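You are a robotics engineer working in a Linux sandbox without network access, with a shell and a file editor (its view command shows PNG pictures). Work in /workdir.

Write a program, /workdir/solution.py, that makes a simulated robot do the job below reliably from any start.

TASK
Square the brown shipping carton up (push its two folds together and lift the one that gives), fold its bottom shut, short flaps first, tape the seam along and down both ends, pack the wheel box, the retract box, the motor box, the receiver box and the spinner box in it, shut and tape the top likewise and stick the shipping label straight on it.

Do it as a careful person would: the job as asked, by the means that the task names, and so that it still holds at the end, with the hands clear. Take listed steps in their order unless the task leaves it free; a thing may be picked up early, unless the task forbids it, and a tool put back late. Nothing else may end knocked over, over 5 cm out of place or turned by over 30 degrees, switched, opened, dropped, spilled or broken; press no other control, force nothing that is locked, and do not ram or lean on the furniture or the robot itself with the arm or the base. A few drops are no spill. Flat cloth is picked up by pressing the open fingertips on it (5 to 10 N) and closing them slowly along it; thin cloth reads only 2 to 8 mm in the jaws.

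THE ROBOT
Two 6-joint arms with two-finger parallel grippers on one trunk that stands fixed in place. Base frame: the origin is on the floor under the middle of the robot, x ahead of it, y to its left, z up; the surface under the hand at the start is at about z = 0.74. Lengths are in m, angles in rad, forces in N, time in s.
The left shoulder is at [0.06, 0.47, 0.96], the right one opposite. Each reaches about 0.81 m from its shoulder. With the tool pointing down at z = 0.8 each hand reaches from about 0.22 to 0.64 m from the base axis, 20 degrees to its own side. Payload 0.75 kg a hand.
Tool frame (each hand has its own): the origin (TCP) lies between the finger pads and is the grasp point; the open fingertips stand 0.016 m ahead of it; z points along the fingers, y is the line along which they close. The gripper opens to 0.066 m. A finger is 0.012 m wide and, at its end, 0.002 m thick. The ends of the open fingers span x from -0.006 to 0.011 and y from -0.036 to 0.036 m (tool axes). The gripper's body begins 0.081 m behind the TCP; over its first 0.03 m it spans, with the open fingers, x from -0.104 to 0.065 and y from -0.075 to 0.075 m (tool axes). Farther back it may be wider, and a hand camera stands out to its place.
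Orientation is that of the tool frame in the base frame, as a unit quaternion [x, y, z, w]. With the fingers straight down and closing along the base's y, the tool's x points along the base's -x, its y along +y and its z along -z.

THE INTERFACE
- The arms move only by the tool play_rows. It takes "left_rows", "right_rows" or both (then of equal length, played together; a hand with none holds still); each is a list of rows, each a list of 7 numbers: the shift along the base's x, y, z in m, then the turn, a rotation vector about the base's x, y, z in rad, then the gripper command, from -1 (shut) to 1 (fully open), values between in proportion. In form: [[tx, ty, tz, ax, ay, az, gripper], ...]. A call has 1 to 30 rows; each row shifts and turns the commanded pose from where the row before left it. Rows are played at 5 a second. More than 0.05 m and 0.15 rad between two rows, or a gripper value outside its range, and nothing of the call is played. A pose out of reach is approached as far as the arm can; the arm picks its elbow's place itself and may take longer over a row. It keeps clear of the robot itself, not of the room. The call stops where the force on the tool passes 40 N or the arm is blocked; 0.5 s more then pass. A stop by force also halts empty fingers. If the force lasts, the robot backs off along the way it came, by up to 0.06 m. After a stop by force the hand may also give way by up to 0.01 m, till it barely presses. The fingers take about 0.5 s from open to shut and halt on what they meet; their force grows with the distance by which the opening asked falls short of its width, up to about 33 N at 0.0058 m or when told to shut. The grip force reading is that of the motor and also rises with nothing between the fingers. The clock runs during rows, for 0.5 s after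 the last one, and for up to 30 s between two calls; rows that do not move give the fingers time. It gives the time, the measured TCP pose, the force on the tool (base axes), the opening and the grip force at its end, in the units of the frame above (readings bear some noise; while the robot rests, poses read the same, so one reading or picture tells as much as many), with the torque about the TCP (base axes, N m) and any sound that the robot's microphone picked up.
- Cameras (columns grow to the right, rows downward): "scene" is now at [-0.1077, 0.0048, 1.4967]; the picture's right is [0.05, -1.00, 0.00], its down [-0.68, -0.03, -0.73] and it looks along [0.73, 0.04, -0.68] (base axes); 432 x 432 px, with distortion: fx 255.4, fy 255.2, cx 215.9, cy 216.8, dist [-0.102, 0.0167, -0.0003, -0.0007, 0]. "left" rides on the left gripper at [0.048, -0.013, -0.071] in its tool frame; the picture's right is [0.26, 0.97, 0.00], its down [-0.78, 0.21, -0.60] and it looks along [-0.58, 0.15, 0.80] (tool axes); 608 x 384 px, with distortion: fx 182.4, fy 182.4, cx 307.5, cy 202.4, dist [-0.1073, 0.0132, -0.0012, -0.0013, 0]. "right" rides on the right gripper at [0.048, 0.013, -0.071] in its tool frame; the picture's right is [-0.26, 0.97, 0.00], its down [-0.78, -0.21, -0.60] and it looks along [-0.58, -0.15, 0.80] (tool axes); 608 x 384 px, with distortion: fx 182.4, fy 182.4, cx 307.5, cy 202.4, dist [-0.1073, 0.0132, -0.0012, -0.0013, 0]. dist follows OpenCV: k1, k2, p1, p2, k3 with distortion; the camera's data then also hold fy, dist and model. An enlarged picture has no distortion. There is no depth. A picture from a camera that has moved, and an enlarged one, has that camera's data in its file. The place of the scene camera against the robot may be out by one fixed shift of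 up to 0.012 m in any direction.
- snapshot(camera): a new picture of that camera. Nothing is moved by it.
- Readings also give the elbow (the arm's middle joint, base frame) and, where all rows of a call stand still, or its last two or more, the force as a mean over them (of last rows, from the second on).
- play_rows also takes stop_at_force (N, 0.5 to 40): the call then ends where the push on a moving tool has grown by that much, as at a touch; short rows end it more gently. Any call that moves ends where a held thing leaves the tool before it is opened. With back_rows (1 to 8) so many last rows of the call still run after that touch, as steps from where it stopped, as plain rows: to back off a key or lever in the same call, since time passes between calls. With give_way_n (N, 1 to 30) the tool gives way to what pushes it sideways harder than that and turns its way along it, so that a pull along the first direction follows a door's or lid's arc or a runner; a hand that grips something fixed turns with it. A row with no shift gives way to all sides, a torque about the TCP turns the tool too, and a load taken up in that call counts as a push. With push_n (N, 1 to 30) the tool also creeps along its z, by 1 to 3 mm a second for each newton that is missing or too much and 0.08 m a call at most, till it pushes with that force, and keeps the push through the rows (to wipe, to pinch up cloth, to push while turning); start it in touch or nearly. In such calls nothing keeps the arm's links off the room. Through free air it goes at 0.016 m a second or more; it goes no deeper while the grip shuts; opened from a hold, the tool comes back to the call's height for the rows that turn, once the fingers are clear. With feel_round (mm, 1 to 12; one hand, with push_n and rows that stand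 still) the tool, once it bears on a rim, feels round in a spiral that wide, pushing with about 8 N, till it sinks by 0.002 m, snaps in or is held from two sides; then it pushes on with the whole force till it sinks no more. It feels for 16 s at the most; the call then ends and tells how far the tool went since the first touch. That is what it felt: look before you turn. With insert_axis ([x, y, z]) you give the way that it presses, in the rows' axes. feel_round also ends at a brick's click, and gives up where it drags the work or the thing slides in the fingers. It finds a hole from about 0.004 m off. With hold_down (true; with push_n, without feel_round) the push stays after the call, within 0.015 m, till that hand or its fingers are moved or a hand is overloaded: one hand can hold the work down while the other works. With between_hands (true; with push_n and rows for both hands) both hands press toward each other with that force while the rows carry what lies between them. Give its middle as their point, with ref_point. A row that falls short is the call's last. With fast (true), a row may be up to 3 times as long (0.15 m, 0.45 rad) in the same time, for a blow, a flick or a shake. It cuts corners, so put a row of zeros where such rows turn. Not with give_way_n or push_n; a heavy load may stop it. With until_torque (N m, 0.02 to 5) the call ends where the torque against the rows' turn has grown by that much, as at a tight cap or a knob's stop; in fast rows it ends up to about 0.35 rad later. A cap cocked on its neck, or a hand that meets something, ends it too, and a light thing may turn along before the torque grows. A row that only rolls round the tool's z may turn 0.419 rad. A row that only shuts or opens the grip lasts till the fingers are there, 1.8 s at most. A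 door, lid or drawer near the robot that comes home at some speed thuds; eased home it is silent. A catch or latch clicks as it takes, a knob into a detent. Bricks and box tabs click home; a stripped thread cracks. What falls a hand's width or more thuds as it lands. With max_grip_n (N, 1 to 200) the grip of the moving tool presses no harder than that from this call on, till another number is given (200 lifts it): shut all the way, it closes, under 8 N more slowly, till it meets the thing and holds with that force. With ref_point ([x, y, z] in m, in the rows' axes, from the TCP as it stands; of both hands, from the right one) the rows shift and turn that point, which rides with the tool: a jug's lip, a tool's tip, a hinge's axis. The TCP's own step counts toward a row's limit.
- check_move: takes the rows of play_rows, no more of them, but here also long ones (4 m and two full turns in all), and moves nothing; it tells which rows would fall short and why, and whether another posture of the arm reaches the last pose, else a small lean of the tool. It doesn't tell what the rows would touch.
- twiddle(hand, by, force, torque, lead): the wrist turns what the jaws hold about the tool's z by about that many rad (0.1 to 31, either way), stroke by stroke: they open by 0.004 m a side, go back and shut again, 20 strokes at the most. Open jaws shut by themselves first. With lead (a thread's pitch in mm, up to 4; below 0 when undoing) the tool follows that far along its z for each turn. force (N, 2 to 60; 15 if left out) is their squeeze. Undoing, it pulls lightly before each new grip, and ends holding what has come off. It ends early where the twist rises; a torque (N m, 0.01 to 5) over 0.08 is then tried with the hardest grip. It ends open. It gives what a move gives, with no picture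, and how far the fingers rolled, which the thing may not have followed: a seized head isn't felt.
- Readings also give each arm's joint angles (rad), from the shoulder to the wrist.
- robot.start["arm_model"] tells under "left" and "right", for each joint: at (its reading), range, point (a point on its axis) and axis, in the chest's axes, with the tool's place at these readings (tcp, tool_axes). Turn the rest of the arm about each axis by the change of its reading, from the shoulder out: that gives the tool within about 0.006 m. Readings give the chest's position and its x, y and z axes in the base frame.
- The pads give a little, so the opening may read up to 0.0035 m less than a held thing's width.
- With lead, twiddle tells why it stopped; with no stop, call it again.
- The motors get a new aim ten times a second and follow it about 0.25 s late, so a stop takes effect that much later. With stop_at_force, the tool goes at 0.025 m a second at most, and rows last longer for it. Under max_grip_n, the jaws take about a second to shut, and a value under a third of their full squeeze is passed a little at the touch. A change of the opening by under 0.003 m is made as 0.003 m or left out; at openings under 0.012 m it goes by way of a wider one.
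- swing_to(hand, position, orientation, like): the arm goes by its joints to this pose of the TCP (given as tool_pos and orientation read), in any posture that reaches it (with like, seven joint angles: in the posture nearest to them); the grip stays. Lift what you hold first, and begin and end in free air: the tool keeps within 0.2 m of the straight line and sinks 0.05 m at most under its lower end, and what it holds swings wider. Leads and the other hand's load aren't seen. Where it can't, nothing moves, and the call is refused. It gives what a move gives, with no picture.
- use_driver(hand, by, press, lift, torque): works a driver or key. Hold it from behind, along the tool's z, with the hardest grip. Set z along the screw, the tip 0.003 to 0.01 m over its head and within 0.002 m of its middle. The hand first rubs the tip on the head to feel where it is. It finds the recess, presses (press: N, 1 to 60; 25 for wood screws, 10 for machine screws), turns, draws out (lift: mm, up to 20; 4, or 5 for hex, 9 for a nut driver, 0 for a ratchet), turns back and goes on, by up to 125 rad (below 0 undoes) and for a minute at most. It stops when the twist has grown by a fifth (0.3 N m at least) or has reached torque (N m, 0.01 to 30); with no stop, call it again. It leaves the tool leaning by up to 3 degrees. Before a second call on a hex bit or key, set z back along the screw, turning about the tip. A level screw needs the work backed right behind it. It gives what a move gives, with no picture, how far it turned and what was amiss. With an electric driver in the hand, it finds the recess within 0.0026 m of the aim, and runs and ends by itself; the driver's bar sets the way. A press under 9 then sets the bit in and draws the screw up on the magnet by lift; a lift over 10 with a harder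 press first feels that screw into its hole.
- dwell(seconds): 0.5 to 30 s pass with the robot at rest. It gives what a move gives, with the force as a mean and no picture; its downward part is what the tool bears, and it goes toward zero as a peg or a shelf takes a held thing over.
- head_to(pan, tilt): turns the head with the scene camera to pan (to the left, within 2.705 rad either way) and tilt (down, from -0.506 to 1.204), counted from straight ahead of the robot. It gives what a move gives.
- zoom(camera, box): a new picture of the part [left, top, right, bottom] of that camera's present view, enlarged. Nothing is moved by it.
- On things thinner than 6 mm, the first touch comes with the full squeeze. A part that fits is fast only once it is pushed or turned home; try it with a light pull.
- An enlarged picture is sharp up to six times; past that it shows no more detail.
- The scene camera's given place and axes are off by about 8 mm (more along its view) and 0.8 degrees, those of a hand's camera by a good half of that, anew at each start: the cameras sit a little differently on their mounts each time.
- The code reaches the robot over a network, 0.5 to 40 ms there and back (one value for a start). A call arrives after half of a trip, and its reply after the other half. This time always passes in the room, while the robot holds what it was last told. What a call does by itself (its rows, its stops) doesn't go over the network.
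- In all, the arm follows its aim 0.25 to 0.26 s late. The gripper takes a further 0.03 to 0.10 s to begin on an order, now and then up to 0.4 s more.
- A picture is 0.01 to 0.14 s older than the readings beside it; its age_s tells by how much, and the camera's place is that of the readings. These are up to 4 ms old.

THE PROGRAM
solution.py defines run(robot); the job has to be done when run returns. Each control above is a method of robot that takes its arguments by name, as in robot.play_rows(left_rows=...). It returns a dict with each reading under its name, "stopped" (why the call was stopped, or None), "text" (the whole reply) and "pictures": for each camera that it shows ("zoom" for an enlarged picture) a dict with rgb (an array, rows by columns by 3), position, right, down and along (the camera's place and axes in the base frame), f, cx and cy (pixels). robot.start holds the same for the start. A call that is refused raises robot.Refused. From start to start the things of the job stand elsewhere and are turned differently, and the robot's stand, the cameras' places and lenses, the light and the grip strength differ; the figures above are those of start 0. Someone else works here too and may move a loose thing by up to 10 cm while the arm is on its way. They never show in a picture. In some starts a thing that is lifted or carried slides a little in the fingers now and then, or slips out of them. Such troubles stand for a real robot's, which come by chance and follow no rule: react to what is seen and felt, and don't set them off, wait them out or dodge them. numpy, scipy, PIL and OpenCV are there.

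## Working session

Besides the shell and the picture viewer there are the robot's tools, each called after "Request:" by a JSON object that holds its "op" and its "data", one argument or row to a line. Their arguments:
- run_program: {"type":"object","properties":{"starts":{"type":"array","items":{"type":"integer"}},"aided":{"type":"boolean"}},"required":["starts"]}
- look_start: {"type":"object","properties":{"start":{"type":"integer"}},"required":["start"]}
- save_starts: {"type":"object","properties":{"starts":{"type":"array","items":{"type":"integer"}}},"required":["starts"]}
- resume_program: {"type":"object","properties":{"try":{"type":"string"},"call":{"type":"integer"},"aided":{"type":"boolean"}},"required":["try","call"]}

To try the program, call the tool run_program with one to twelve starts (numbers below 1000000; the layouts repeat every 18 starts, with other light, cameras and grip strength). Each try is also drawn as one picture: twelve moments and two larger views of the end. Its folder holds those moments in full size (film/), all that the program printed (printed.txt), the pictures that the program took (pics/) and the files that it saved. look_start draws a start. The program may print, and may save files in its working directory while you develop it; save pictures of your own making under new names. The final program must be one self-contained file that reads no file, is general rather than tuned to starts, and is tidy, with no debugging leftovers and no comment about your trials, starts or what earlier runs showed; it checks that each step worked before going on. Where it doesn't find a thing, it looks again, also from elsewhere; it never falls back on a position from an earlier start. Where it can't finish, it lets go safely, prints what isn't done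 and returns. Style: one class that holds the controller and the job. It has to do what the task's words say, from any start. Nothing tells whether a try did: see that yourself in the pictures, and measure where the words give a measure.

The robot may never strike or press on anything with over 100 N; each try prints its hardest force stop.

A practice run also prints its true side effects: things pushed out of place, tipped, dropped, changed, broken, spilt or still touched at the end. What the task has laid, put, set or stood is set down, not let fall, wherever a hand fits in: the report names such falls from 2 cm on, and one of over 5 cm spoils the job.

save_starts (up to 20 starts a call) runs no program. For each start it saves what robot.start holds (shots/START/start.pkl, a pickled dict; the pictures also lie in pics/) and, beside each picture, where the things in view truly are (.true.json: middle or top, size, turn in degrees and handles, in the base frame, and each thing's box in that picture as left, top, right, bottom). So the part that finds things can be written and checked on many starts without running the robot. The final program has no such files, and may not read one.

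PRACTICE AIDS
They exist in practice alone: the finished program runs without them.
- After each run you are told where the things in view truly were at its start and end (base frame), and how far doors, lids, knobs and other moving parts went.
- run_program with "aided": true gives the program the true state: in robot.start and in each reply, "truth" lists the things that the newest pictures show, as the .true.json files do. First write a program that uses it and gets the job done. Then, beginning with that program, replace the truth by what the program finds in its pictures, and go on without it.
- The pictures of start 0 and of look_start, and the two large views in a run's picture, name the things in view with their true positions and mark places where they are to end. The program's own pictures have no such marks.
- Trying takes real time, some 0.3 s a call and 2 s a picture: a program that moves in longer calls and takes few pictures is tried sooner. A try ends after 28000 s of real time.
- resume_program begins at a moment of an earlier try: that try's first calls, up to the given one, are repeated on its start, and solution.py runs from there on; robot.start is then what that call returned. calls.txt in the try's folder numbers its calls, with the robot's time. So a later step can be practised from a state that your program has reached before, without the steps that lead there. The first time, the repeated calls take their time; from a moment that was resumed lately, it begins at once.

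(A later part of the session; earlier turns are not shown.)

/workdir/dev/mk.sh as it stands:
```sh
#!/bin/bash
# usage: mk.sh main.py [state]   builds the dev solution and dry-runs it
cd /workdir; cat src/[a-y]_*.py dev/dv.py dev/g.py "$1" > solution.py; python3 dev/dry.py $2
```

```bash
cd /workdir && ls runs | tail -5 && wc -l src/*.py && bash dev/whole.sh 2>&1 | tail -3 && cat dev/whole.sh dev/sum.sh
```

```text
095_start38
096_start46
097_start38
098_start38
099_start38
  167 src/a_geometry.py
  210 src/b_vision.py
  220 src/c_arms.py
  148 src/d_sight.py
  391 src/e_carton.py
  222 src/f_tape.py
  165 src/g_pack.py
   98 src/h_label.py
   61 src/y_job.py
    4 src/z_run.py
 1686 total
dry ok 523
#!/bin/bash
cd /workdir; cat dev/p1.py dev/full.py > dev/m8.py; printf 'def main(robot,S):\n    s=Dev(robot); S.append(s); job(s)\n' >> dev/m8.py;  bash dev/mk.sh dev/m8.py | grep -v 'left q'
#!/bin/bash
# short summary of each start of a run
for d in /workdir/runs/$1_start*; do echo "== $(basename $d): $(grep SAVED $d/printed.txt | awk '{printf "%s ",$2}' | sed 's/[0-9][0-9]//g') [$(grep SAVED $d/printed.txt | tail -1 | cut -d' ' -f2-)]"; grep -v '^ *$' $d/printed.txt | grep 'leant\|GAVE\|stopped\|thud\|Error\|ALL DONE\|OOR\|Stopped\|Trouble\|label s\|snap, rip\|Refused' | sed 's/; the commanded pose is now the measured one//; s/ play_rows>/>/' | cut -c1-150 | tail -${N:-5}; done
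```

Request:
{"op": "run_program", "data": {
  "starts": [48,49,50,51,52,53,54,55,56,57,58,59],
  "aided": true
}}

```text
start 48: the program ran to its end; ended at 1130 s after 1022 calls; force stops 3, the hardest at 40 N; side effects: none; picture: runs/100_start48/film.png
truly, at the start (base frame, m): wheel box middle [0.387, -0.462, 0.755], turned -27.0 degrees; brown shipping carton inside top [0.29, 0.105, 0.828], turned -90.0 degrees; retract box middle [0.231, -0.355, 0.756], turned 2.0 degrees; motor box middle [0.498, -0.326, 0.76], turned -81.0 degrees; receiver box middle [0.389, -0.304, 0.752], turned -64.0 degrees; spinner box middle [0.539, -0.421, 0.761], turned -114.0 degrees; shipping label middle [0.42, 0.465, 0.815], turned -90.0 degrees; brown shipping carton left wall middle [0.335, 0.14, 0.749], turned to 2.0 degrees (shut 90.0, open 0.0); brown shipping carton left top flap middle [0.425, 0.14, 0.749], turned to 0.0 degrees (shut 90.0, open 0.0); brown shipping carton front top flap middle [0.429, 0.105, 0.742], turned to 0.0 degrees (shut 90.0, open 0.0); brown shipping carton left bottom flap middle [0.245, 0.14, 0.749], turned to 0.0 degrees (shut 90.0, open 0.0); brown shipping carton front bottom flap middle [0.241, 0.105, 0.742], turned to 0.0 degrees (shut 90.0, open 0.0); brown shipping carton back wall middle [0.335, -0.065, 0.752], turned to 178.0 degrees (shut 90.0, open 0.0); brown shipping carton back top flap middle [0.429, -0.065, 0.752], turned to 0.0 degrees (shut 90.0, open 0.0); brown shipping carton back bottom flap middle [0.241, -0.065, 0.752], turned to 0.0 degrees (shut 90.0, open 0.0); red tape gun middle [0.353, 0.33, 0.769], turned 0.0 degrees
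truly, at the end (base frame, m): brown shipping carton middle [0.427, -0.004, 0.792], turned -139.0 degrees; wheel box middle [0.421, 0.109, 0.762], turned 40.0 degrees; brown shipping carton inside top [0.37, 0.061, 0.748], turned -139.0 degrees; retract box middle [0.231, -0.355, 0.756], turned 2.0 degrees; motor box middle [0.498, -0.326, 0.76], turned -81.0 degrees; receiver box middle [0.389, -0.304, 0.752], turned -64.0 degrees; spinner box middle [0.539, -0.421, 0.761], turned -114.0 degrees; shipping label middle [0.42, 0.465, 0.815], turned -90.0 degrees; red tape gun middle [0.355, 0.341, 0.769], turned 3.0 degrees; brown shipping carton back top flap middle [0.31, 0.14, 0.884], turned to -16.4 degrees (shut 90.0, open 0.0); label feeder middle [0.446, 0.465, 0.777], turned -90.0 degrees; brown shipping carton left top flap middle [0.464, 0.144, 0.882], turned to -0.3 degrees (shut 90.0, open 0.0); brown shipping carton back wall middle [0.318, 0.131, 0.792], turned to 87.9 degrees (shut 90.0, open 0.0); brown shipping carton left wall middle [0.464, 0.144, 0.792], turned to 92.1 degrees (shut 90.0, open 0.0); brown shipping carton right top flap middle [0.281, -0.016, 0.882], turned to 0.6 degrees (shut 90.0, open 0.0); brown shipping carton front top flap middle [0.435, -0.013, 0.884], turned to -17.0 degrees (shut 90.0, open 0.0)
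truly, parts that move: brown shipping carton left wall turns from 90 (shut) to 0 (open) degrees: 2 at the start, 2 to 102.8 on the way, 92.1 at the end; brown shipping carton left top flap turns from 90 (shut) to 0 (open) degrees: 0 at the start, -1.4 to 0.3 on the way, -0.3 at the end; brown shipping carton front top flap turns from 90 (shut) to 0 (open) degrees: 0 at the start, -40 to 2.7 on the way, -17 at the end; brown shipping carton left bottom flap turns from 90 (shut) to 0 (open) degrees: 0 at the start, -0.7 to 167.8 on the way, 89.8 at the end; brown shipping carton front bottom flap turns from 90 (shut) to 0 (open) degrees: 0 at the start, -3.3 to 90.3 on the way, 90.1 at the end; brown shipping carton back wall turns from 90 (shut) to 0 (open) degrees: 178 at the start, 77.2 to 178 on the way, 87.9 at the end; brown shipping carton back top flap turns from 90 (shut) to 0 (open) degrees: 0 at the start, -39.3 to 3.1 on the way, -16.4 at the end; brown shipping carton back bottom flap turns from 90 (shut) to 0 (open) degrees: 0 at the start, -21.3 to 90.3 on the way, 90 at the end

start 49: the program ran to its end; ended at 641 s after 576 calls; force stops 2, the hardest at 46 N; side effects: none; picture: runs/100_start49/film.png
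truly, at the start (base frame, m): wheel box middle [0.692, -0.271, 0.755], turned -71.0 degrees; brown shipping carton inside top [0.34, 0.057, 0.828], turned -81.0 degrees; retract box middle [0.377, -0.396, 0.756], turned 126.0 degrees; motor box middle [0.325, -0.28, 0.76], turned -90.0 degrees; receiver box middle [0.568, -0.316, 0.752], turned 123.0 degrees; spinner box middle [0.442, -0.284, 0.761], turned 74.0 degrees; shipping label middle [0.603, 0.473, 0.815], turned -88.0 degrees; brown shipping carton left bottom flap middle [0.289, 0.084, 0.749], turned to 0.0 degrees (shut 90.0, open 0.0); brown shipping carton front bottom flap middle [0.291, 0.049, 0.742], turned to 0.0 degrees (shut 90.0, open 0.0); brown shipping carton left wall middle [0.378, 0.098, 0.749], turned to 2.0 degrees (shut 90.0, open 0.0); brown shipping carton back bottom flap middle [0.318, -0.119, 0.752], turned to 0.0 degrees (shut 90.0, open 0.0); brown shipping carton back wall middle [0.411, -0.104, 0.752], turned to 178.0 degrees (shut 90.0, open 0.0); brown shipping carton left top flap middle [0.467, 0.113, 0.749], turned to 0.0 degrees (shut 90.0, open 0.0); brown shipping carton front top flap middle [0.476, 0.079, 0.742], turned to 0.0 degrees (shut 90.0, open 0.0); brown shipping carton back top flap middle [0.504, -0.089, 0.752], turned to 0.0 degrees (shut 90.0, open 0.0); red tape gun middle [0.479, 0.321, 0.769], turned 1.0 degrees
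truly, at the end (base frame, m): brown shipping carton middle [0.425, -0.008, 0.792], turned -140.0 degrees; wheel box middle [0.427, 0.107, 0.762], turned 41.0 degrees; brown shipping carton inside top [0.369, 0.058, 0.748], turned -140.0 degrees; retract box middle [0.425, 0.105, 0.793], turned -139.0 degrees; motor box middle [0.365, 0.055, 0.766], turned -139.0 degrees; receiver box middle [0.491, -0.324, 0.752], turned 96.0 degrees; spinner box middle [0.442, -0.332, 0.761], turned 96.0 degrees; shipping label middle [0.603, 0.473, 0.815], turned -88.0 degrees; brown shipping carton back top flap middle [0.31, 0.138, 0.885], turned to -16.1 degrees (shut 90.0, open 0.0); brown shipping carton left top flap middle [0.465, 0.14, 0.882], turned to -1.1 degrees (shut 90.0, open 0.0); red tape gun middle [0.492, 0.324, 0.769], turned 2.0 degrees; brown shipping carton back wall middle [0.317, 0.128, 0.792], turned to 87.9 degrees (shut 90.0, open 0.0); brown shipping carton left wall middle [0.464, 0.14, 0.792], turned to 92.1 degrees (shut 90.0, open 0.0); brown shipping carton right top flap middle [0.279, -0.019, 0.882], turned to 0.6 degrees (shut 90.0, open 0.0); brown shipping carton front top flap middle [0.434, -0.019, 0.884], turned to -19.1 degrees (shut 90.0, open 0.0); brown shipping carton left bottom flap middle [0.43, 0.113, 0.745], turned to 89.8 degrees (shut 90.0, open 0.0)
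truly, parts that move: brown shipping carton left bottom flap turns from 90 (shut) to 0 (open) degrees: 0 at the start, 0 to 170.5 on the way, 89.8 at the end; brown shipping carton front bottom flap turns from 90 (shut) to 0 (open) degrees: 0 at the start, -3.3 to 90.4 on the way, 90.1 at the end; brown shipping carton left wall turns from 90 (shut) to 0 (open) degrees: 2 at the start, 2 to 102 on the way, 92.1 at the end; brown shipping carton back bottom flap turns from 90 (shut) to 0 (open) degrees: 0 at the start, -15.3 to 90.5 on the way, 90 at the end; brown shipping carton back wall turns from 90 (shut) to 0 (open) degrees: 178 at the start, 78 to 178 on the way, 87.9 at the end; brown shipping carton left top flap turns from 90 (shut) to 0 (open) degrees: 0 at the start, -1.4 to 0 on the way, -1.1 at the end; brown shipping carton front top flap turns from 90 (shut) to 0 (open) degrees: 0 at the start, -44.2 to 2.5 on the way, -19.1 at the end; brown shipping carton back top flap turns from 90 (shut) to 0 (open) degrees: 0 at the start, -38.8 to 2.4 on the way, -16.1 at the end

start 50: the program ran to its end; ended at 907 s after 759 calls; force stops 0; side effects: none; picture: runs/100_start50/film.png
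truly, at the start (base frame, m): wheel box middle [0.687, -0.33, 0.755], turned -75.0 degrees; brown shipping carton inside top [0.364, 0.153, 0.828], turned -100.0 degrees; retract box middle [0.446, -0.229, 0.756], turned 7.0 degrees; motor box middle [0.293, -0.252, 0.76], turned 60.0 degrees; receiver box middle [0.675, -0.125, 0.752], turned -155.0 degrees; spinner box middle [0.575, -0.251, 0.761], turned 3.0 degrees; shipping label middle [0.461, 0.519, 0.815], turned -89.0 degrees; brown shipping carton left bottom flap middle [0.326, 0.196, 0.749], turned to 0.0 degrees (shut 90.0, open 0.0); brown shipping carton front bottom flap middle [0.316, 0.162, 0.742], turned to 0.0 degrees (shut 90.0, open 0.0); brown shipping carton left wall middle [0.414, 0.18, 0.749], turned to 2.0 degrees (shut 90.0, open 0.0); brown shipping carton back bottom flap middle [0.285, -0.005, 0.752], turned to 0.0 degrees (shut 90.0, open 0.0); brown shipping carton back wall middle [0.377, -0.022, 0.752], turned to 178.0 degrees (shut 90.0, open 0.0); brown shipping carton left top flap middle [0.503, 0.164, 0.749], turned to 0.0 degrees (shut 90.0, open 0.0); brown shipping carton front top flap middle [0.5, 0.128, 0.742], turned to 0.0 degrees (shut 90.0, open 0.0); brown shipping carton back top flap middle [0.47, -0.039, 0.752], turned to 0.0 degrees (shut 90.0, open 0.0); red tape gun middle [0.449, 0.365, 0.769], turned 2.0 degrees
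truly, at the end (base frame, m): brown shipping carton middle [0.409, -0.026, 0.792], turned -142.0 degrees; receiver box middle [0.412, 0.083, 0.821], turned -142.0 degrees; shipping label middle [0.332, 0.074, 0.845], turned -53.0 degrees; red tape gun middle [0.453, 0.365, 0.769], turned 2.0 degrees; label feeder middle [0.487, 0.519, 0.777], turned -89.0 degrees; brown shipping carton back top flap middle [0.334, 0.081, 0.843], turned to 89.9 degrees (shut 90.0, open 0.0); brown shipping carton left top flap middle [0.42, 0.094, 0.839], turned to 89.7 degrees (shut 90.0, open 0.0); brown shipping carton back wall middle [0.308, 0.115, 0.792], turned to 88.1 degrees (shut 90.0, open 0.0); brown shipping carton left wall middle [0.455, 0.119, 0.792], turned to 91.9 degrees (shut 90.0, open 0.0); brown shipping carton front top flap middle [0.383, 0.008, 0.843], turned to 89.9 degrees (shut 90.0, open 0.0); brown shipping carton left bottom flap middle [0.42, 0.094, 0.745], turned to 89.7 degrees (shut 90.0, open 0.0); brown shipping carton right top flap middle [0.297, -0.005, 0.838], turned to 91.9 degrees (shut 90.0, open 0.0)
truly, parts that move: brown shipping carton left bottom flap turns from 90 (shut) to 0 (open) degrees: 0 at the start, -0.4 to 171.4 on the way, 89.7 at the end; brown shipping carton front bottom flap turns from 90 (shut) to 0 (open) degrees: 0 at the start, -3.3 to 90.3 on the way, 90 at the end; brown shipping carton left wall turns from 90 (shut) to 0 (open) degrees: 2 at the start, 2 to 98.3 on the way, 91.9 at the end; brown shipping carton back bottom flap turns from 90 (shut) to 0 (open) degrees: 0 at the start, -23.1 to 90.3 on the way, 90 at the end; brown shipping carton back wall turns from 90 (shut) to 0 (open) degrees: 178 at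 the start, 81.7 to 178 on the way, 88.1 at the end; brown shipping carton left top flap turns from 90 (shut) to 0 (open) degrees: 0 at the start, -1.4 to 93.4 on the way, 89.7 at the end; brown shipping carton front top flap turns from 90 (shut) to 0 (open) degrees: 0 at the start, -39.2 to 90.3 on the way, 89.9 at the end; brown shipping carton back top flap turns from 90 (shut) to 0 (open) degrees: 0 at the start, -35.7 to 90.3 on the way, 89.9 at the end

start 51: the program ran to its end; ended at 910 s after 752 calls; force stops 0; side effects: none; picture: runs/100_start51/film.png
truly, at the start (base frame, m): wheel box middle [0.603, -0.449, 0.755], turned 115.0 degrees; brown shipping carton inside top [0.39, 0.105, 0.828], turned -90.0 degrees; retract box middle [0.655, -0.1, 0.756], turned -97.0 degrees; motor box middle [0.487, -0.468, 0.76], turned 5.0 degrees; receiver box middle [0.469, -0.363, 0.752], turned 10.0 degrees; spinner box middle [0.64, -0.219, 0.761], turned 136.0 degrees; shipping label middle [0.52, 0.465, 0.815], turned -90.0 degrees; brown shipping carton left bottom flap middle [0.345, 0.14, 0.749], turned to 0.0 degrees (shut 90.0, open 0.0); brown shipping carton front bottom flap middle [0.341, 0.105, 0.742], turned to 0.0 degrees (shut 90.0, open 0.0); brown shipping carton left wall middle [0.435, 0.14, 0.749], turned to 2.0 degrees (shut 90.0, open 0.0); brown shipping carton back bottom flap middle [0.341, -0.065, 0.752], turned to 0.0 degrees (shut 90.0, open 0.0); brown shipping carton back wall middle [0.435, -0.065, 0.752], turned to 178.0 degrees (shut 90.0, open 0.0); brown shipping carton left top flap middle [0.525, 0.14, 0.749], turned to 0.0 degrees (shut 90.0, open 0.0); brown shipping carton front top flap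 middle [0.529, 0.105, 0.742], turned to 0.0 degrees (shut 90.0, open 0.0); brown shipping carton back top flap middle [0.529, -0.065, 0.752], turned to 0.0 degrees (shut 90.0, open 0.0); red tape gun middle [0.453, 0.331, 0.769], turned 0.0 degrees
truly, at the end (base frame, m): brown shipping carton middle [0.409, -0.011, 0.792], turned -139.0 degrees; retract box middle [0.41, 0.102, 0.793], turned -138.0 degrees; shipping label middle [0.323, 0.087, 0.846], turned -48.0 degrees; red tape gun middle [0.463, 0.337, 0.769], turned 3.0 degrees; brown shipping carton left top flap middle [0.413, 0.11, 0.839], turned to 89.7 degrees (shut 90.0, open 0.0); brown shipping carton back top flap middle [0.328, 0.092, 0.844], turned to 89.3 degrees (shut 90.0, open 0.0); brown shipping carton back wall middle [0.3, 0.124, 0.792], turned to 88.1 degrees (shut 90.0, open 0.0); label feeder middle [0.546, 0.465, 0.777], turned -90.0 degrees; brown shipping carton left wall middle [0.446, 0.137, 0.792], turned to 91.9 degrees (shut 90.0, open 0.0); brown shipping carton front top flap middle [0.381, 0.022, 0.843], turned to 90.0 degrees (shut 90.0, open 0.0); brown shipping carton left bottom flap middle [0.413, 0.11, 0.745], turned to 89.7 degrees (shut 90.0, open 0.0); brown shipping carton right top flap middle [0.296, 0.004, 0.839], turned to 90.0 degrees (shut 90.0, open 0.0)
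truly, parts that move: brown shipping carton left bottom flap turns from 90 (shut) to 0 (open) degrees: 0 at the start, -0.4 to 171.2 on the way, 89.7 at the end; brown shipping carton front bottom flap turns from 90 (shut) to 0 (open) degrees: 0 at the start, -3.5 to 90.3 on the way, 90 at the end; brown shipping carton left wall turns from 90 (shut) to 0 (open) degrees: 2 at the start, 2 to 108.9 on the way, 91.9 at the end; brown shipping carton back bottom flap turns from 90 (shut) to 0 (open) degrees: 0 at the start, -16.7 to 90.3 on the way, 90 at the end; brown shipping carton back wall turns from 90 (shut) to 0 (open) degrees: 178 at the start, 71.1 to 178 on the way, 88.1 at the end; brown shipping carton left top flap turns from 90 (shut) to 0 (open) degrees: 0 at the start, -1.4 to 93.4 on the way, 89.7 at the end; brown shipping carton front top flap turns from 90 (shut) to 0 (open) degrees: 0 at the start, -41.8 to 90.3 on the way, 90 at the end; brown shipping carton back top flap turns from 90 (shut) to 0 (open) degrees: 0 at the start, -41.5 to 90.3 on the way, 89.3 at the end

start 52: the program ran to its end; ended at 956 s after 802 calls; force stops 0; side effects: none; picture: runs/100_start52/film.png
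truly, at the start (base frame, m): wheel box middle [0.563, -0.391, 0.755], turned -118.0 degrees; brown shipping carton inside top [0.361, 0.058, 0.828], turned -76.0 degrees; retract box middle [0.438, -0.317, 0.756], turned -31.0 degrees; motor box middle [0.324, -0.295, 0.76], turned -142.0 degrees; receiver box middle [0.249, -0.422, 0.752], turned 96.0 degrees; spinner box middle [0.329, -0.392, 0.761], turned 13.0 degrees; shipping label middle [0.419, 0.468, 0.815], turned -91.0 degrees; brown shipping carton left bottom flap middle [0.309, 0.081, 0.749], turned to 0.0 degrees (shut 90.0, open 0.0); brown shipping carton left wall middle [0.396, 0.103, 0.749], turned to 2.0 degrees (shut 90.0, open 0.0); brown shipping carton front bottom flap middle [0.314, 0.046, 0.742], turned to 0.0 degrees (shut 90.0, open 0.0); brown shipping carton left top flap middle [0.483, 0.126, 0.749], turned to 0.0 degrees (shut 90.0, open 0.0); brown shipping carton front top flap middle [0.496, 0.093, 0.742], turned to 0.0 degrees (shut 90.0, open 0.0); red tape gun middle [0.395, 0.316, 0.769], turned 5.0 degrees; brown shipping carton back bottom flap middle [0.356, -0.119, 0.752], turned to 0.0 degrees (shut 90.0, open 0.0); brown shipping carton back wall middle [0.447, -0.095, 0.752], turned to 178.0 degrees (shut 90.0, open 0.0); brown shipping carton back top flap middle [0.538, -0.072, 0.752], turned to 0.0 degrees (shut 90.0, open 0.0)
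truly, at the end (base frame, m): brown shipping carton middle [0.408, -0.013, 0.792], turned -139.0 degrees; shipping label middle [0.323, 0.073, 0.845], turned -53.0 degrees; red tape gun middle [0.39, 0.326, 0.769], turned 6.0 degrees; label feeder middle [0.447, 0.467, 0.777], turned -91.0 degrees; brown shipping carton back top flap middle [0.327, 0.09, 0.843], turned to 89.9 degrees (shut 90.0, open 0.0); brown shipping carton left top flap middle [0.412, 0.107, 0.839], turned to 89.7 degrees (shut 90.0, open 0.0); brown shipping carton back wall middle [0.299, 0.122, 0.792], turned to 88.2 degrees (shut 90.0, open 0.0); brown shipping carton left wall middle [0.446, 0.134, 0.792], turned to 91.8 degrees (shut 90.0, open 0.0); brown shipping carton front top flap middle [0.38, 0.02, 0.843], turned to 90.0 degrees (shut 90.0, open 0.0); brown shipping carton left bottom flap middle [0.412, 0.107, 0.745], turned to 89.7 degrees (shut 90.0, open 0.0); black banana plug middle [0.521, -0.591, 0.746], turned 180.0 degrees; brown shipping carton right top flap middle [0.295, 0.002, 0.838], turned to 91.5 degrees (shut 90.0, open 0.0)
truly, parts that move: brown shipping carton left bottom flap turns from 90 (shut) to 0 (open) degrees: 0 at the start, -0.4 to 172 on the way, 89.7 at the end; brown shipping carton left wall turns from 90 (shut) to 0 (open) degrees: 2 at the start, 2 to 104.2 on the way, 91.8 at the end; brown shipping carton front bottom flap turns from 90 (shut) to 0 (open) degrees: 0 at the start, -3.2 to 90.3 on the way, 90 at the end; brown shipping carton left top flap turns from 90 (shut) to 0 (open) degrees: 0 at the start, -1.9 to 93.5 on the way, 89.7 at the end; brown shipping carton front top flap turns from 90 (shut) to 0 (open) degrees: 0 at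 the start, -36.3 to 90.3 on the way, 90 at the end; brown shipping carton back bottom flap turns from 90 (shut) to 0 (open) degrees: 0 at the start, -13.3 to 90.3 on the way, 90 at the end; brown shipping carton back wall turns from 90 (shut) to 0 (open) degrees: 178 at the start, 75.7 to 178 on the way, 88.2 at the end; brown shipping carton back top flap turns from 90 (shut) to 0 (open) degrees: 0 at the start, -39.6 to 90.3 on the way, 89.9 at the end

start 53: the program ran to its end; ended at 1018 s after 848 calls; force stops 0; side effects: none; picture: runs/100_start53/film.png
truly, at the start (base frame, m): wheel box middle [0.505, -0.445, 0.755], turned -90.0 degrees; brown shipping carton inside top [0.415, 0.075, 0.828], turned -86.0 degrees; retract box middle [0.636, -0.419, 0.756], turned -150.0 degrees; motor box middle [0.294, -0.353, 0.76], turned -139.0 degrees; receiver box middle [0.66, -0.156, 0.752], turned -22.0 degrees; spinner box middle [0.678, -0.291, 0.761], turned 34.0 degrees; shipping label middle [0.52, 0.465, 0.815], turned -90.0 degrees; brown shipping carton back bottom flap middle [0.377, -0.097, 0.752], turned to 0.0 degrees (shut 90.0, open 0.0); brown shipping carton back wall middle [0.471, -0.091, 0.752], turned to 178.0 degrees (shut 90.0, open 0.0); brown shipping carton left bottom flap middle [0.368, 0.108, 0.749], turned to 0.0 degrees (shut 90.0, open 0.0); brown shipping carton front bottom flap middle [0.366, 0.072, 0.742], turned to 0.0 degrees (shut 90.0, open 0.0); brown shipping carton left wall middle [0.457, 0.113, 0.749], turned to 2.0 degrees (shut 90.0, open 0.0); brown shipping carton back top flap middle [0.564, -0.085, 0.752], turned to 0.0 degrees (shut 90.0, open 0.0); brown shipping carton left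 top flap middle [0.547, 0.119, 0.749], turned to 0.0 degrees (shut 90.0, open 0.0); brown shipping carton front top flap middle [0.553, 0.084, 0.742], turned to 0.0 degrees (shut 90.0, open 0.0); red tape gun middle [0.453, 0.331, 0.769], turned 0.0 degrees
truly, at the end (base frame, m): brown shipping carton middle [0.397, -0.011, 0.792], turned -144.0 degrees; shipping label middle [0.52, 0.465, 0.815], turned -90.0 degrees; red tape gun middle [0.458, 0.328, 0.769], turned 3.0 degrees; brown shipping carton back top flap middle [0.325, 0.098, 0.844], turned to 89.2 degrees (shut 90.0, open 0.0); brown shipping carton left top flap middle [0.411, 0.109, 0.839], turned to 89.7 degrees (shut 90.0, open 0.0); brown shipping carton back wall middle [0.299, 0.133, 0.792], turned to 88.2 degrees (shut 90.0, open 0.0); label feeder middle [0.546, 0.465, 0.777], turned -90.0 degrees; brown shipping carton left wall middle [0.446, 0.133, 0.792], turned to 91.8 degrees (shut 90.0, open 0.0); brown shipping carton front top flap middle [0.372, 0.024, 0.844], turned to 89.3 degrees (shut 90.0, open 0.0); brown shipping carton right top flap middle [0.285, 0.013, 0.839], turned to 90.3 degrees (shut 90.0, open 0.0)
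truly, parts that move: brown shipping carton back bottom flap turns from 90 (shut) to 0 (open) degrees: 0 at the start, -12.5 to 90.4 on the way, 90 at the end; brown shipping carton back wall turns from 90 (shut) to 0 (open) degrees: 178 at the start, 75.6 to 178 on the way, 88.2 at the end; brown shipping carton left bottom flap turns from 90 (shut) to 0 (open) degrees: 0 at the start, -0.2 to 172 on the way, 89.7 at the end; brown shipping carton front bottom flap turns from 90 (shut) to 0 (open) degrees: 0 at the start, -3.4 to 90.4 on the way, 90 at the end; brown shipping carton left wall turns from 90 (shut) to 0 (open) degrees: 2 at the start, 2 to 104.4 on the way, 91.8 at the end; brown shipping carton back top flap turns from 90 (shut) to 0 (open) degrees: 0 at the start, -39 to 90.3 on the way, 89.2 at the end; brown shipping carton left top flap turns from 90 (shut) to 0 (open) degrees: 0 at the start, -1.5 to 93.3 on the way, 89.7 at the end; brown shipping carton front top flap turns from 90 (shut) to 0 (open) degrees: 0 at the start, -39.9 to 90.3 on the way, 89.3 at the end

start 54: the program ran to its end; ended at 717 s after 600 calls; force stops 0; side effects: none; picture: runs/100_start54/film.png
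truly, at the start (base frame, m): wheel box middle [0.574, -0.255, 0.755], turned 174.0 degrees; brown shipping carton inside top [0.382, 0.096, 0.828], turned -59.0 degrees; retract box middle [0.674, -0.387, 0.756], turned 120.0 degrees; motor box middle [0.35, -0.248, 0.76], turned -6.0 degrees; receiver box middle [0.406, -0.356, 0.752], turned 38.0 degrees; spinner box middle [0.512, -0.379, 0.761], turned -54.0 degrees; shipping label middle [0.515, 0.472, 0.815], turned -88.0 degrees; brown shipping carton back bottom flap middle [0.427, -0.076, 0.752], turned to 0.0 degrees (shut 90.0, open 0.0); brown shipping carton left bottom flap middle [0.325, 0.102, 0.749], turned to 0.0 degrees (shut 90.0, open 0.0); brown shipping carton back wall middle [0.507, -0.027, 0.752], turned to 178.0 degrees (shut 90.0, open 0.0); brown shipping carton front bottom flap middle [0.339, 0.07, 0.742], turned to 0.0 degrees (shut 90.0, open 0.0); brown shipping carton left wall middle [0.402, 0.149, 0.749], turned to 2.0 degrees (shut 90.0, open 0.0); brown shipping carton left top flap middle [0.479, 0.195, 0.749], turned to 0.0 degrees (shut 90.0, open 0.0); brown shipping carton back top flap middle [0.588, 0.021, 0.752], turned to 0.0 degrees (shut 90.0, open 0.0); brown shipping carton front top flap middle [0.501, 0.167, 0.742], turned to 0.0 degrees (shut 90.0, open 0.0); red tape gun middle [0.454, 0.33, 0.769], turned 0.0 degrees
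truly, at the end (base frame, m): brown shipping carton middle [0.304, 0.065, 0.792], turned 174.0 degrees; wheel box middle [0.388, 0.142, 0.762], turned 175.0 degrees; retract box middle [0.386, 0.142, 0.793], turned 174.0 degrees; receiver box middle [0.39, 0.143, 0.821], turned 174.0 degrees; spinner box middle [0.299, 0.149, 0.807], turned -95.0 degrees; shipping label middle [0.515, 0.472, 0.815], turned -88.0 degrees; brown shipping carton back top flap middle [0.328, 0.25, 0.884], turned to -17.3 degrees (shut 90.0, open 0.0); brown shipping carton back wall middle [0.327, 0.237, 0.792], turned to 88.0 degrees (shut 90.0, open 0.0); brown shipping carton right top flap middle [0.229, 0.158, 0.863], turned to 56.2 degrees (shut 90.0, open 0.0); brown shipping carton left top flap middle [0.402, 0.143, 0.864], turned to 54.5 degrees (shut 90.0, open 0.0); red tape gun middle [0.456, 0.332, 0.769], turned 0.0 degrees; label feeder middle [0.541, 0.473, 0.777], turned -88.0 degrees; brown shipping carton front top flap middle [0.303, 0.06, 0.886], turned to -6.4 degrees (shut 90.0, open 0.0); brown shipping carton right wall middle [0.194, 0.163, 0.792], turned to 92.0 degrees (shut 90.0, open 0.0); brown shipping carton left wall middle [0.436, 0.139, 0.792], turned to 92.0 degrees (shut 90.0, open 0.0); brown shipping carton left bottom flap middle [0.394, 0.144, 0.745], turned to 89.7 degrees (shut 90.0, open 0.0)
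truly, parts that move: brown shipping carton back bottom flap turns from 90 (shut) to 0 (open) degrees: 0 at the start, -21.1 to 90.3 on the way, 90 at the end; brown shipping carton left bottom flap turns from 90 (shut) to 0 (open) degrees: 0 at the start, -0.8 to 172 on the way, 89.7 at the end; brown shipping carton back wall turns from 90 (shut) to 0 (open) degrees: 178 at the start, 76.1 to 178 on the way, 88 at the end; brown shipping carton front bottom flap turns from 90 (shut) to 0 (open) degrees: 0 at the start, -3.3 to 90.3 on the way, 90 at the end; brown shipping carton left wall turns from 90 (shut) to 0 (open) degrees: 2 at the start, 2 to 103.9 on the way, 92 at the end; brown shipping carton left top flap turns from 90 (shut) to 0 (open) degrees: 0 at the start, -1.5 to 93.8 on the way, 54.5 at the end; brown shipping carton back top flap turns from 90 (shut) to 0 (open) degrees: 0 at the start, -41 to 3.2 on the way, -17.3 at the end; brown shipping carton front top flap turns from 90 (shut) to 0 (open) degrees: 0 at the start, -38.6 to 2.5 on the way, -6.4 at the end

start 55: the program ran to its end; ended at 1274 s after 988 calls; force stops 0; side effects: none; picture: runs/100_start55/film.png
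truly, at the start (base frame, m): wheel box middle [0.37, -0.4, 0.755], turned -113.0 degrees; brown shipping carton inside top [0.287, 0.048, 0.828], turned -81.0 degrees; retract box middle [0.528, -0.247, 0.756], turned 24.0 degrees; motor box middle [0.321, -0.295, 0.76], turned 160.0 degrees; receiver box middle [0.419, -0.266, 0.752], turned 126.0 degrees; spinner box middle [0.481, -0.389, 0.761], turned -28.0 degrees; shipping label middle [0.458, 0.476, 0.815], turned -93.0 degrees; brown shipping carton left wall middle [0.325, 0.09, 0.749], turned to 2.0 degrees (shut 90.0, open 0.0); brown shipping carton left top flap middle [0.414, 0.103, 0.749], turned to 0.0 degrees (shut 90.0, open 0.0); brown shipping carton back wall middle [0.357, -0.113, 0.752], turned to 178.0 degrees (shut 90.0, open 0.0); brown shipping carton left bottom flap middle [0.237, 0.076, 0.749], turned to 0.0 degrees (shut 90.0, open 0.0); brown shipping carton front top flap middle [0.424, 0.069, 0.742], turned to 0.0 degrees (shut 90.0, open 0.0); brown shipping carton back bottom flap middle [0.264, -0.127, 0.752], turned to 0.0 degrees (shut 90.0, open 0.0); brown shipping carton back top flap middle [0.449, -0.099, 0.752], turned to 0.0 degrees (shut 90.0, open 0.0); brown shipping carton front bottom flap middle [0.238, 0.041, 0.742], turned to 0.0 degrees (shut 90.0, open 0.0); red tape gun middle [0.467, 0.309, 0.769], turned 3.0 degrees
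truly, at the end (base frame, m): brown shipping carton middle [0.415, -0.002, 0.792], turned -134.0 degrees; shipping label middle [0.458, 0.476, 0.815], turned -93.0 degrees; label feeder middle [0.484, 0.475, 0.777], turned -93.0 degrees; red tape gun middle [0.475, 0.327, 0.769], turned 12.0 degrees; brown shipping carton left top flap middle [0.409, 0.117, 0.839], turned to 90.0 degrees (shut 90.0, open 0.0); brown shipping carton back top flap middle [0.325, 0.093, 0.843], turned to 89.8 degrees (shut 90.0, open 0.0); brown shipping carton back wall middle [0.294, 0.123, 0.792], turned to 88.7 degrees (shut 90.0, open 0.0); brown shipping carton left wall middle [0.44, 0.148, 0.792], turned to 91.3 degrees (shut 90.0, open 0.0); brown shipping carton front top flap middle [0.384, 0.029, 0.843], turned to 90.3 degrees (shut 90.0, open 0.0); brown shipping carton right top flap middle [0.3, 0.004, 0.838], turned to 91.2 degrees (shut 90.0, open 0.0); brown shipping carton right wall middle [0.269, -0.026, 0.792], turned to 91.3 degrees (shut 90.0, open 0.0)
truly, parts that move: brown shipping carton left wall turns from 90 (shut) to 0 (open) degrees: 2 at the start, 2 to 102.3 on the way, 91.3 at the end; brown shipping carton left top flap turns from 90 (shut) to 0 (open) degrees: 0 at the start, -1.4 to 93.3 on the way, 90 at the end; brown shipping carton back wall turns from 90 (shut) to 0 (open) degrees: 178 at the start, 77.7 to 178 on the way, 88.7 at the end; brown shipping carton left bottom flap turns from 90 (shut) to 0 (open) degrees: 0 at the start, 0 to 171.3 on the way, 89.8 at the end; brown shipping carton front top flap turns from 90 (shut) to 0 (open) degrees: 0 at the start, -38 to 90.3 on the way, 90.3 at the end; brown shipping carton back bottom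 flap turns from 90 (shut) to 0 (open) degrees: 0 at the start, -20.2 to 90.3 on the way, 90 at the end; brown shipping carton back top flap turns from 90 (shut) to 0 (open) degrees: 0 at the start, -40.7 to 90.3 on the way, 89.8 at the end; brown shipping carton front bottom flap turns from 90 (shut) to 0 (open) degrees: 0 at the start, -3.3 to 90.3 on the way, 90 at the end

start 56: the program ran to its end; ended at 784 s after 658 calls; force stops 5, the hardest at 40 N; side effects: spares carton right is still touched; tape gun is still touched; picture: runs/100_start56/film.png
truly, at the start (base frame, m): wheel box middle [0.671, -0.089, 0.755], turned -4.0 degrees; brown shipping carton inside top [0.445, 0.059, 0.828], turned -97.0 degrees; retract box middle [0.334, -0.293, 0.756], turned 108.0 degrees; motor box middle [0.41, -0.411, 0.76], turned -150.0 degrees; receiver box middle [0.575, -0.354, 0.752], turned -37.0 degrees; spinner box middle [0.447, -0.291, 0.761], turned -167.0 degrees; shipping label middle [0.592, 0.473, 0.815], turned -93.0 degrees; brown shipping carton left bottom flap middle [0.404, 0.099, 0.749], turned to 0.0 degrees (shut 90.0, open 0.0); brown shipping carton front bottom flap middle [0.396, 0.065, 0.742], turned to 0.0 degrees (shut 90.0, open 0.0); brown shipping carton back bottom flap middle [0.376, -0.104, 0.752], turned to 0.0 degrees (shut 90.0, open 0.0); brown shipping carton left wall middle [0.493, 0.089, 0.749], turned to 2.0 degrees (shut 90.0, open 0.0); brown shipping carton back wall middle [0.469, -0.115, 0.752], turned to 178.0 degrees (shut 90.0, open 0.0); brown shipping carton left top flap middle [0.582, 0.079, 0.749], turned to 0.0 degrees (shut 90.0, open 0.0); brown shipping carton front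 top flap middle [0.582, 0.043, 0.742], turned to 0.0 degrees (shut 90.0, open 0.0); red tape gun middle [0.482, 0.319, 0.769], turned 2.0 degrees; brown shipping carton back top flap middle [0.563, -0.125, 0.752], turned to 0.0 degrees (shut 90.0, open 0.0)
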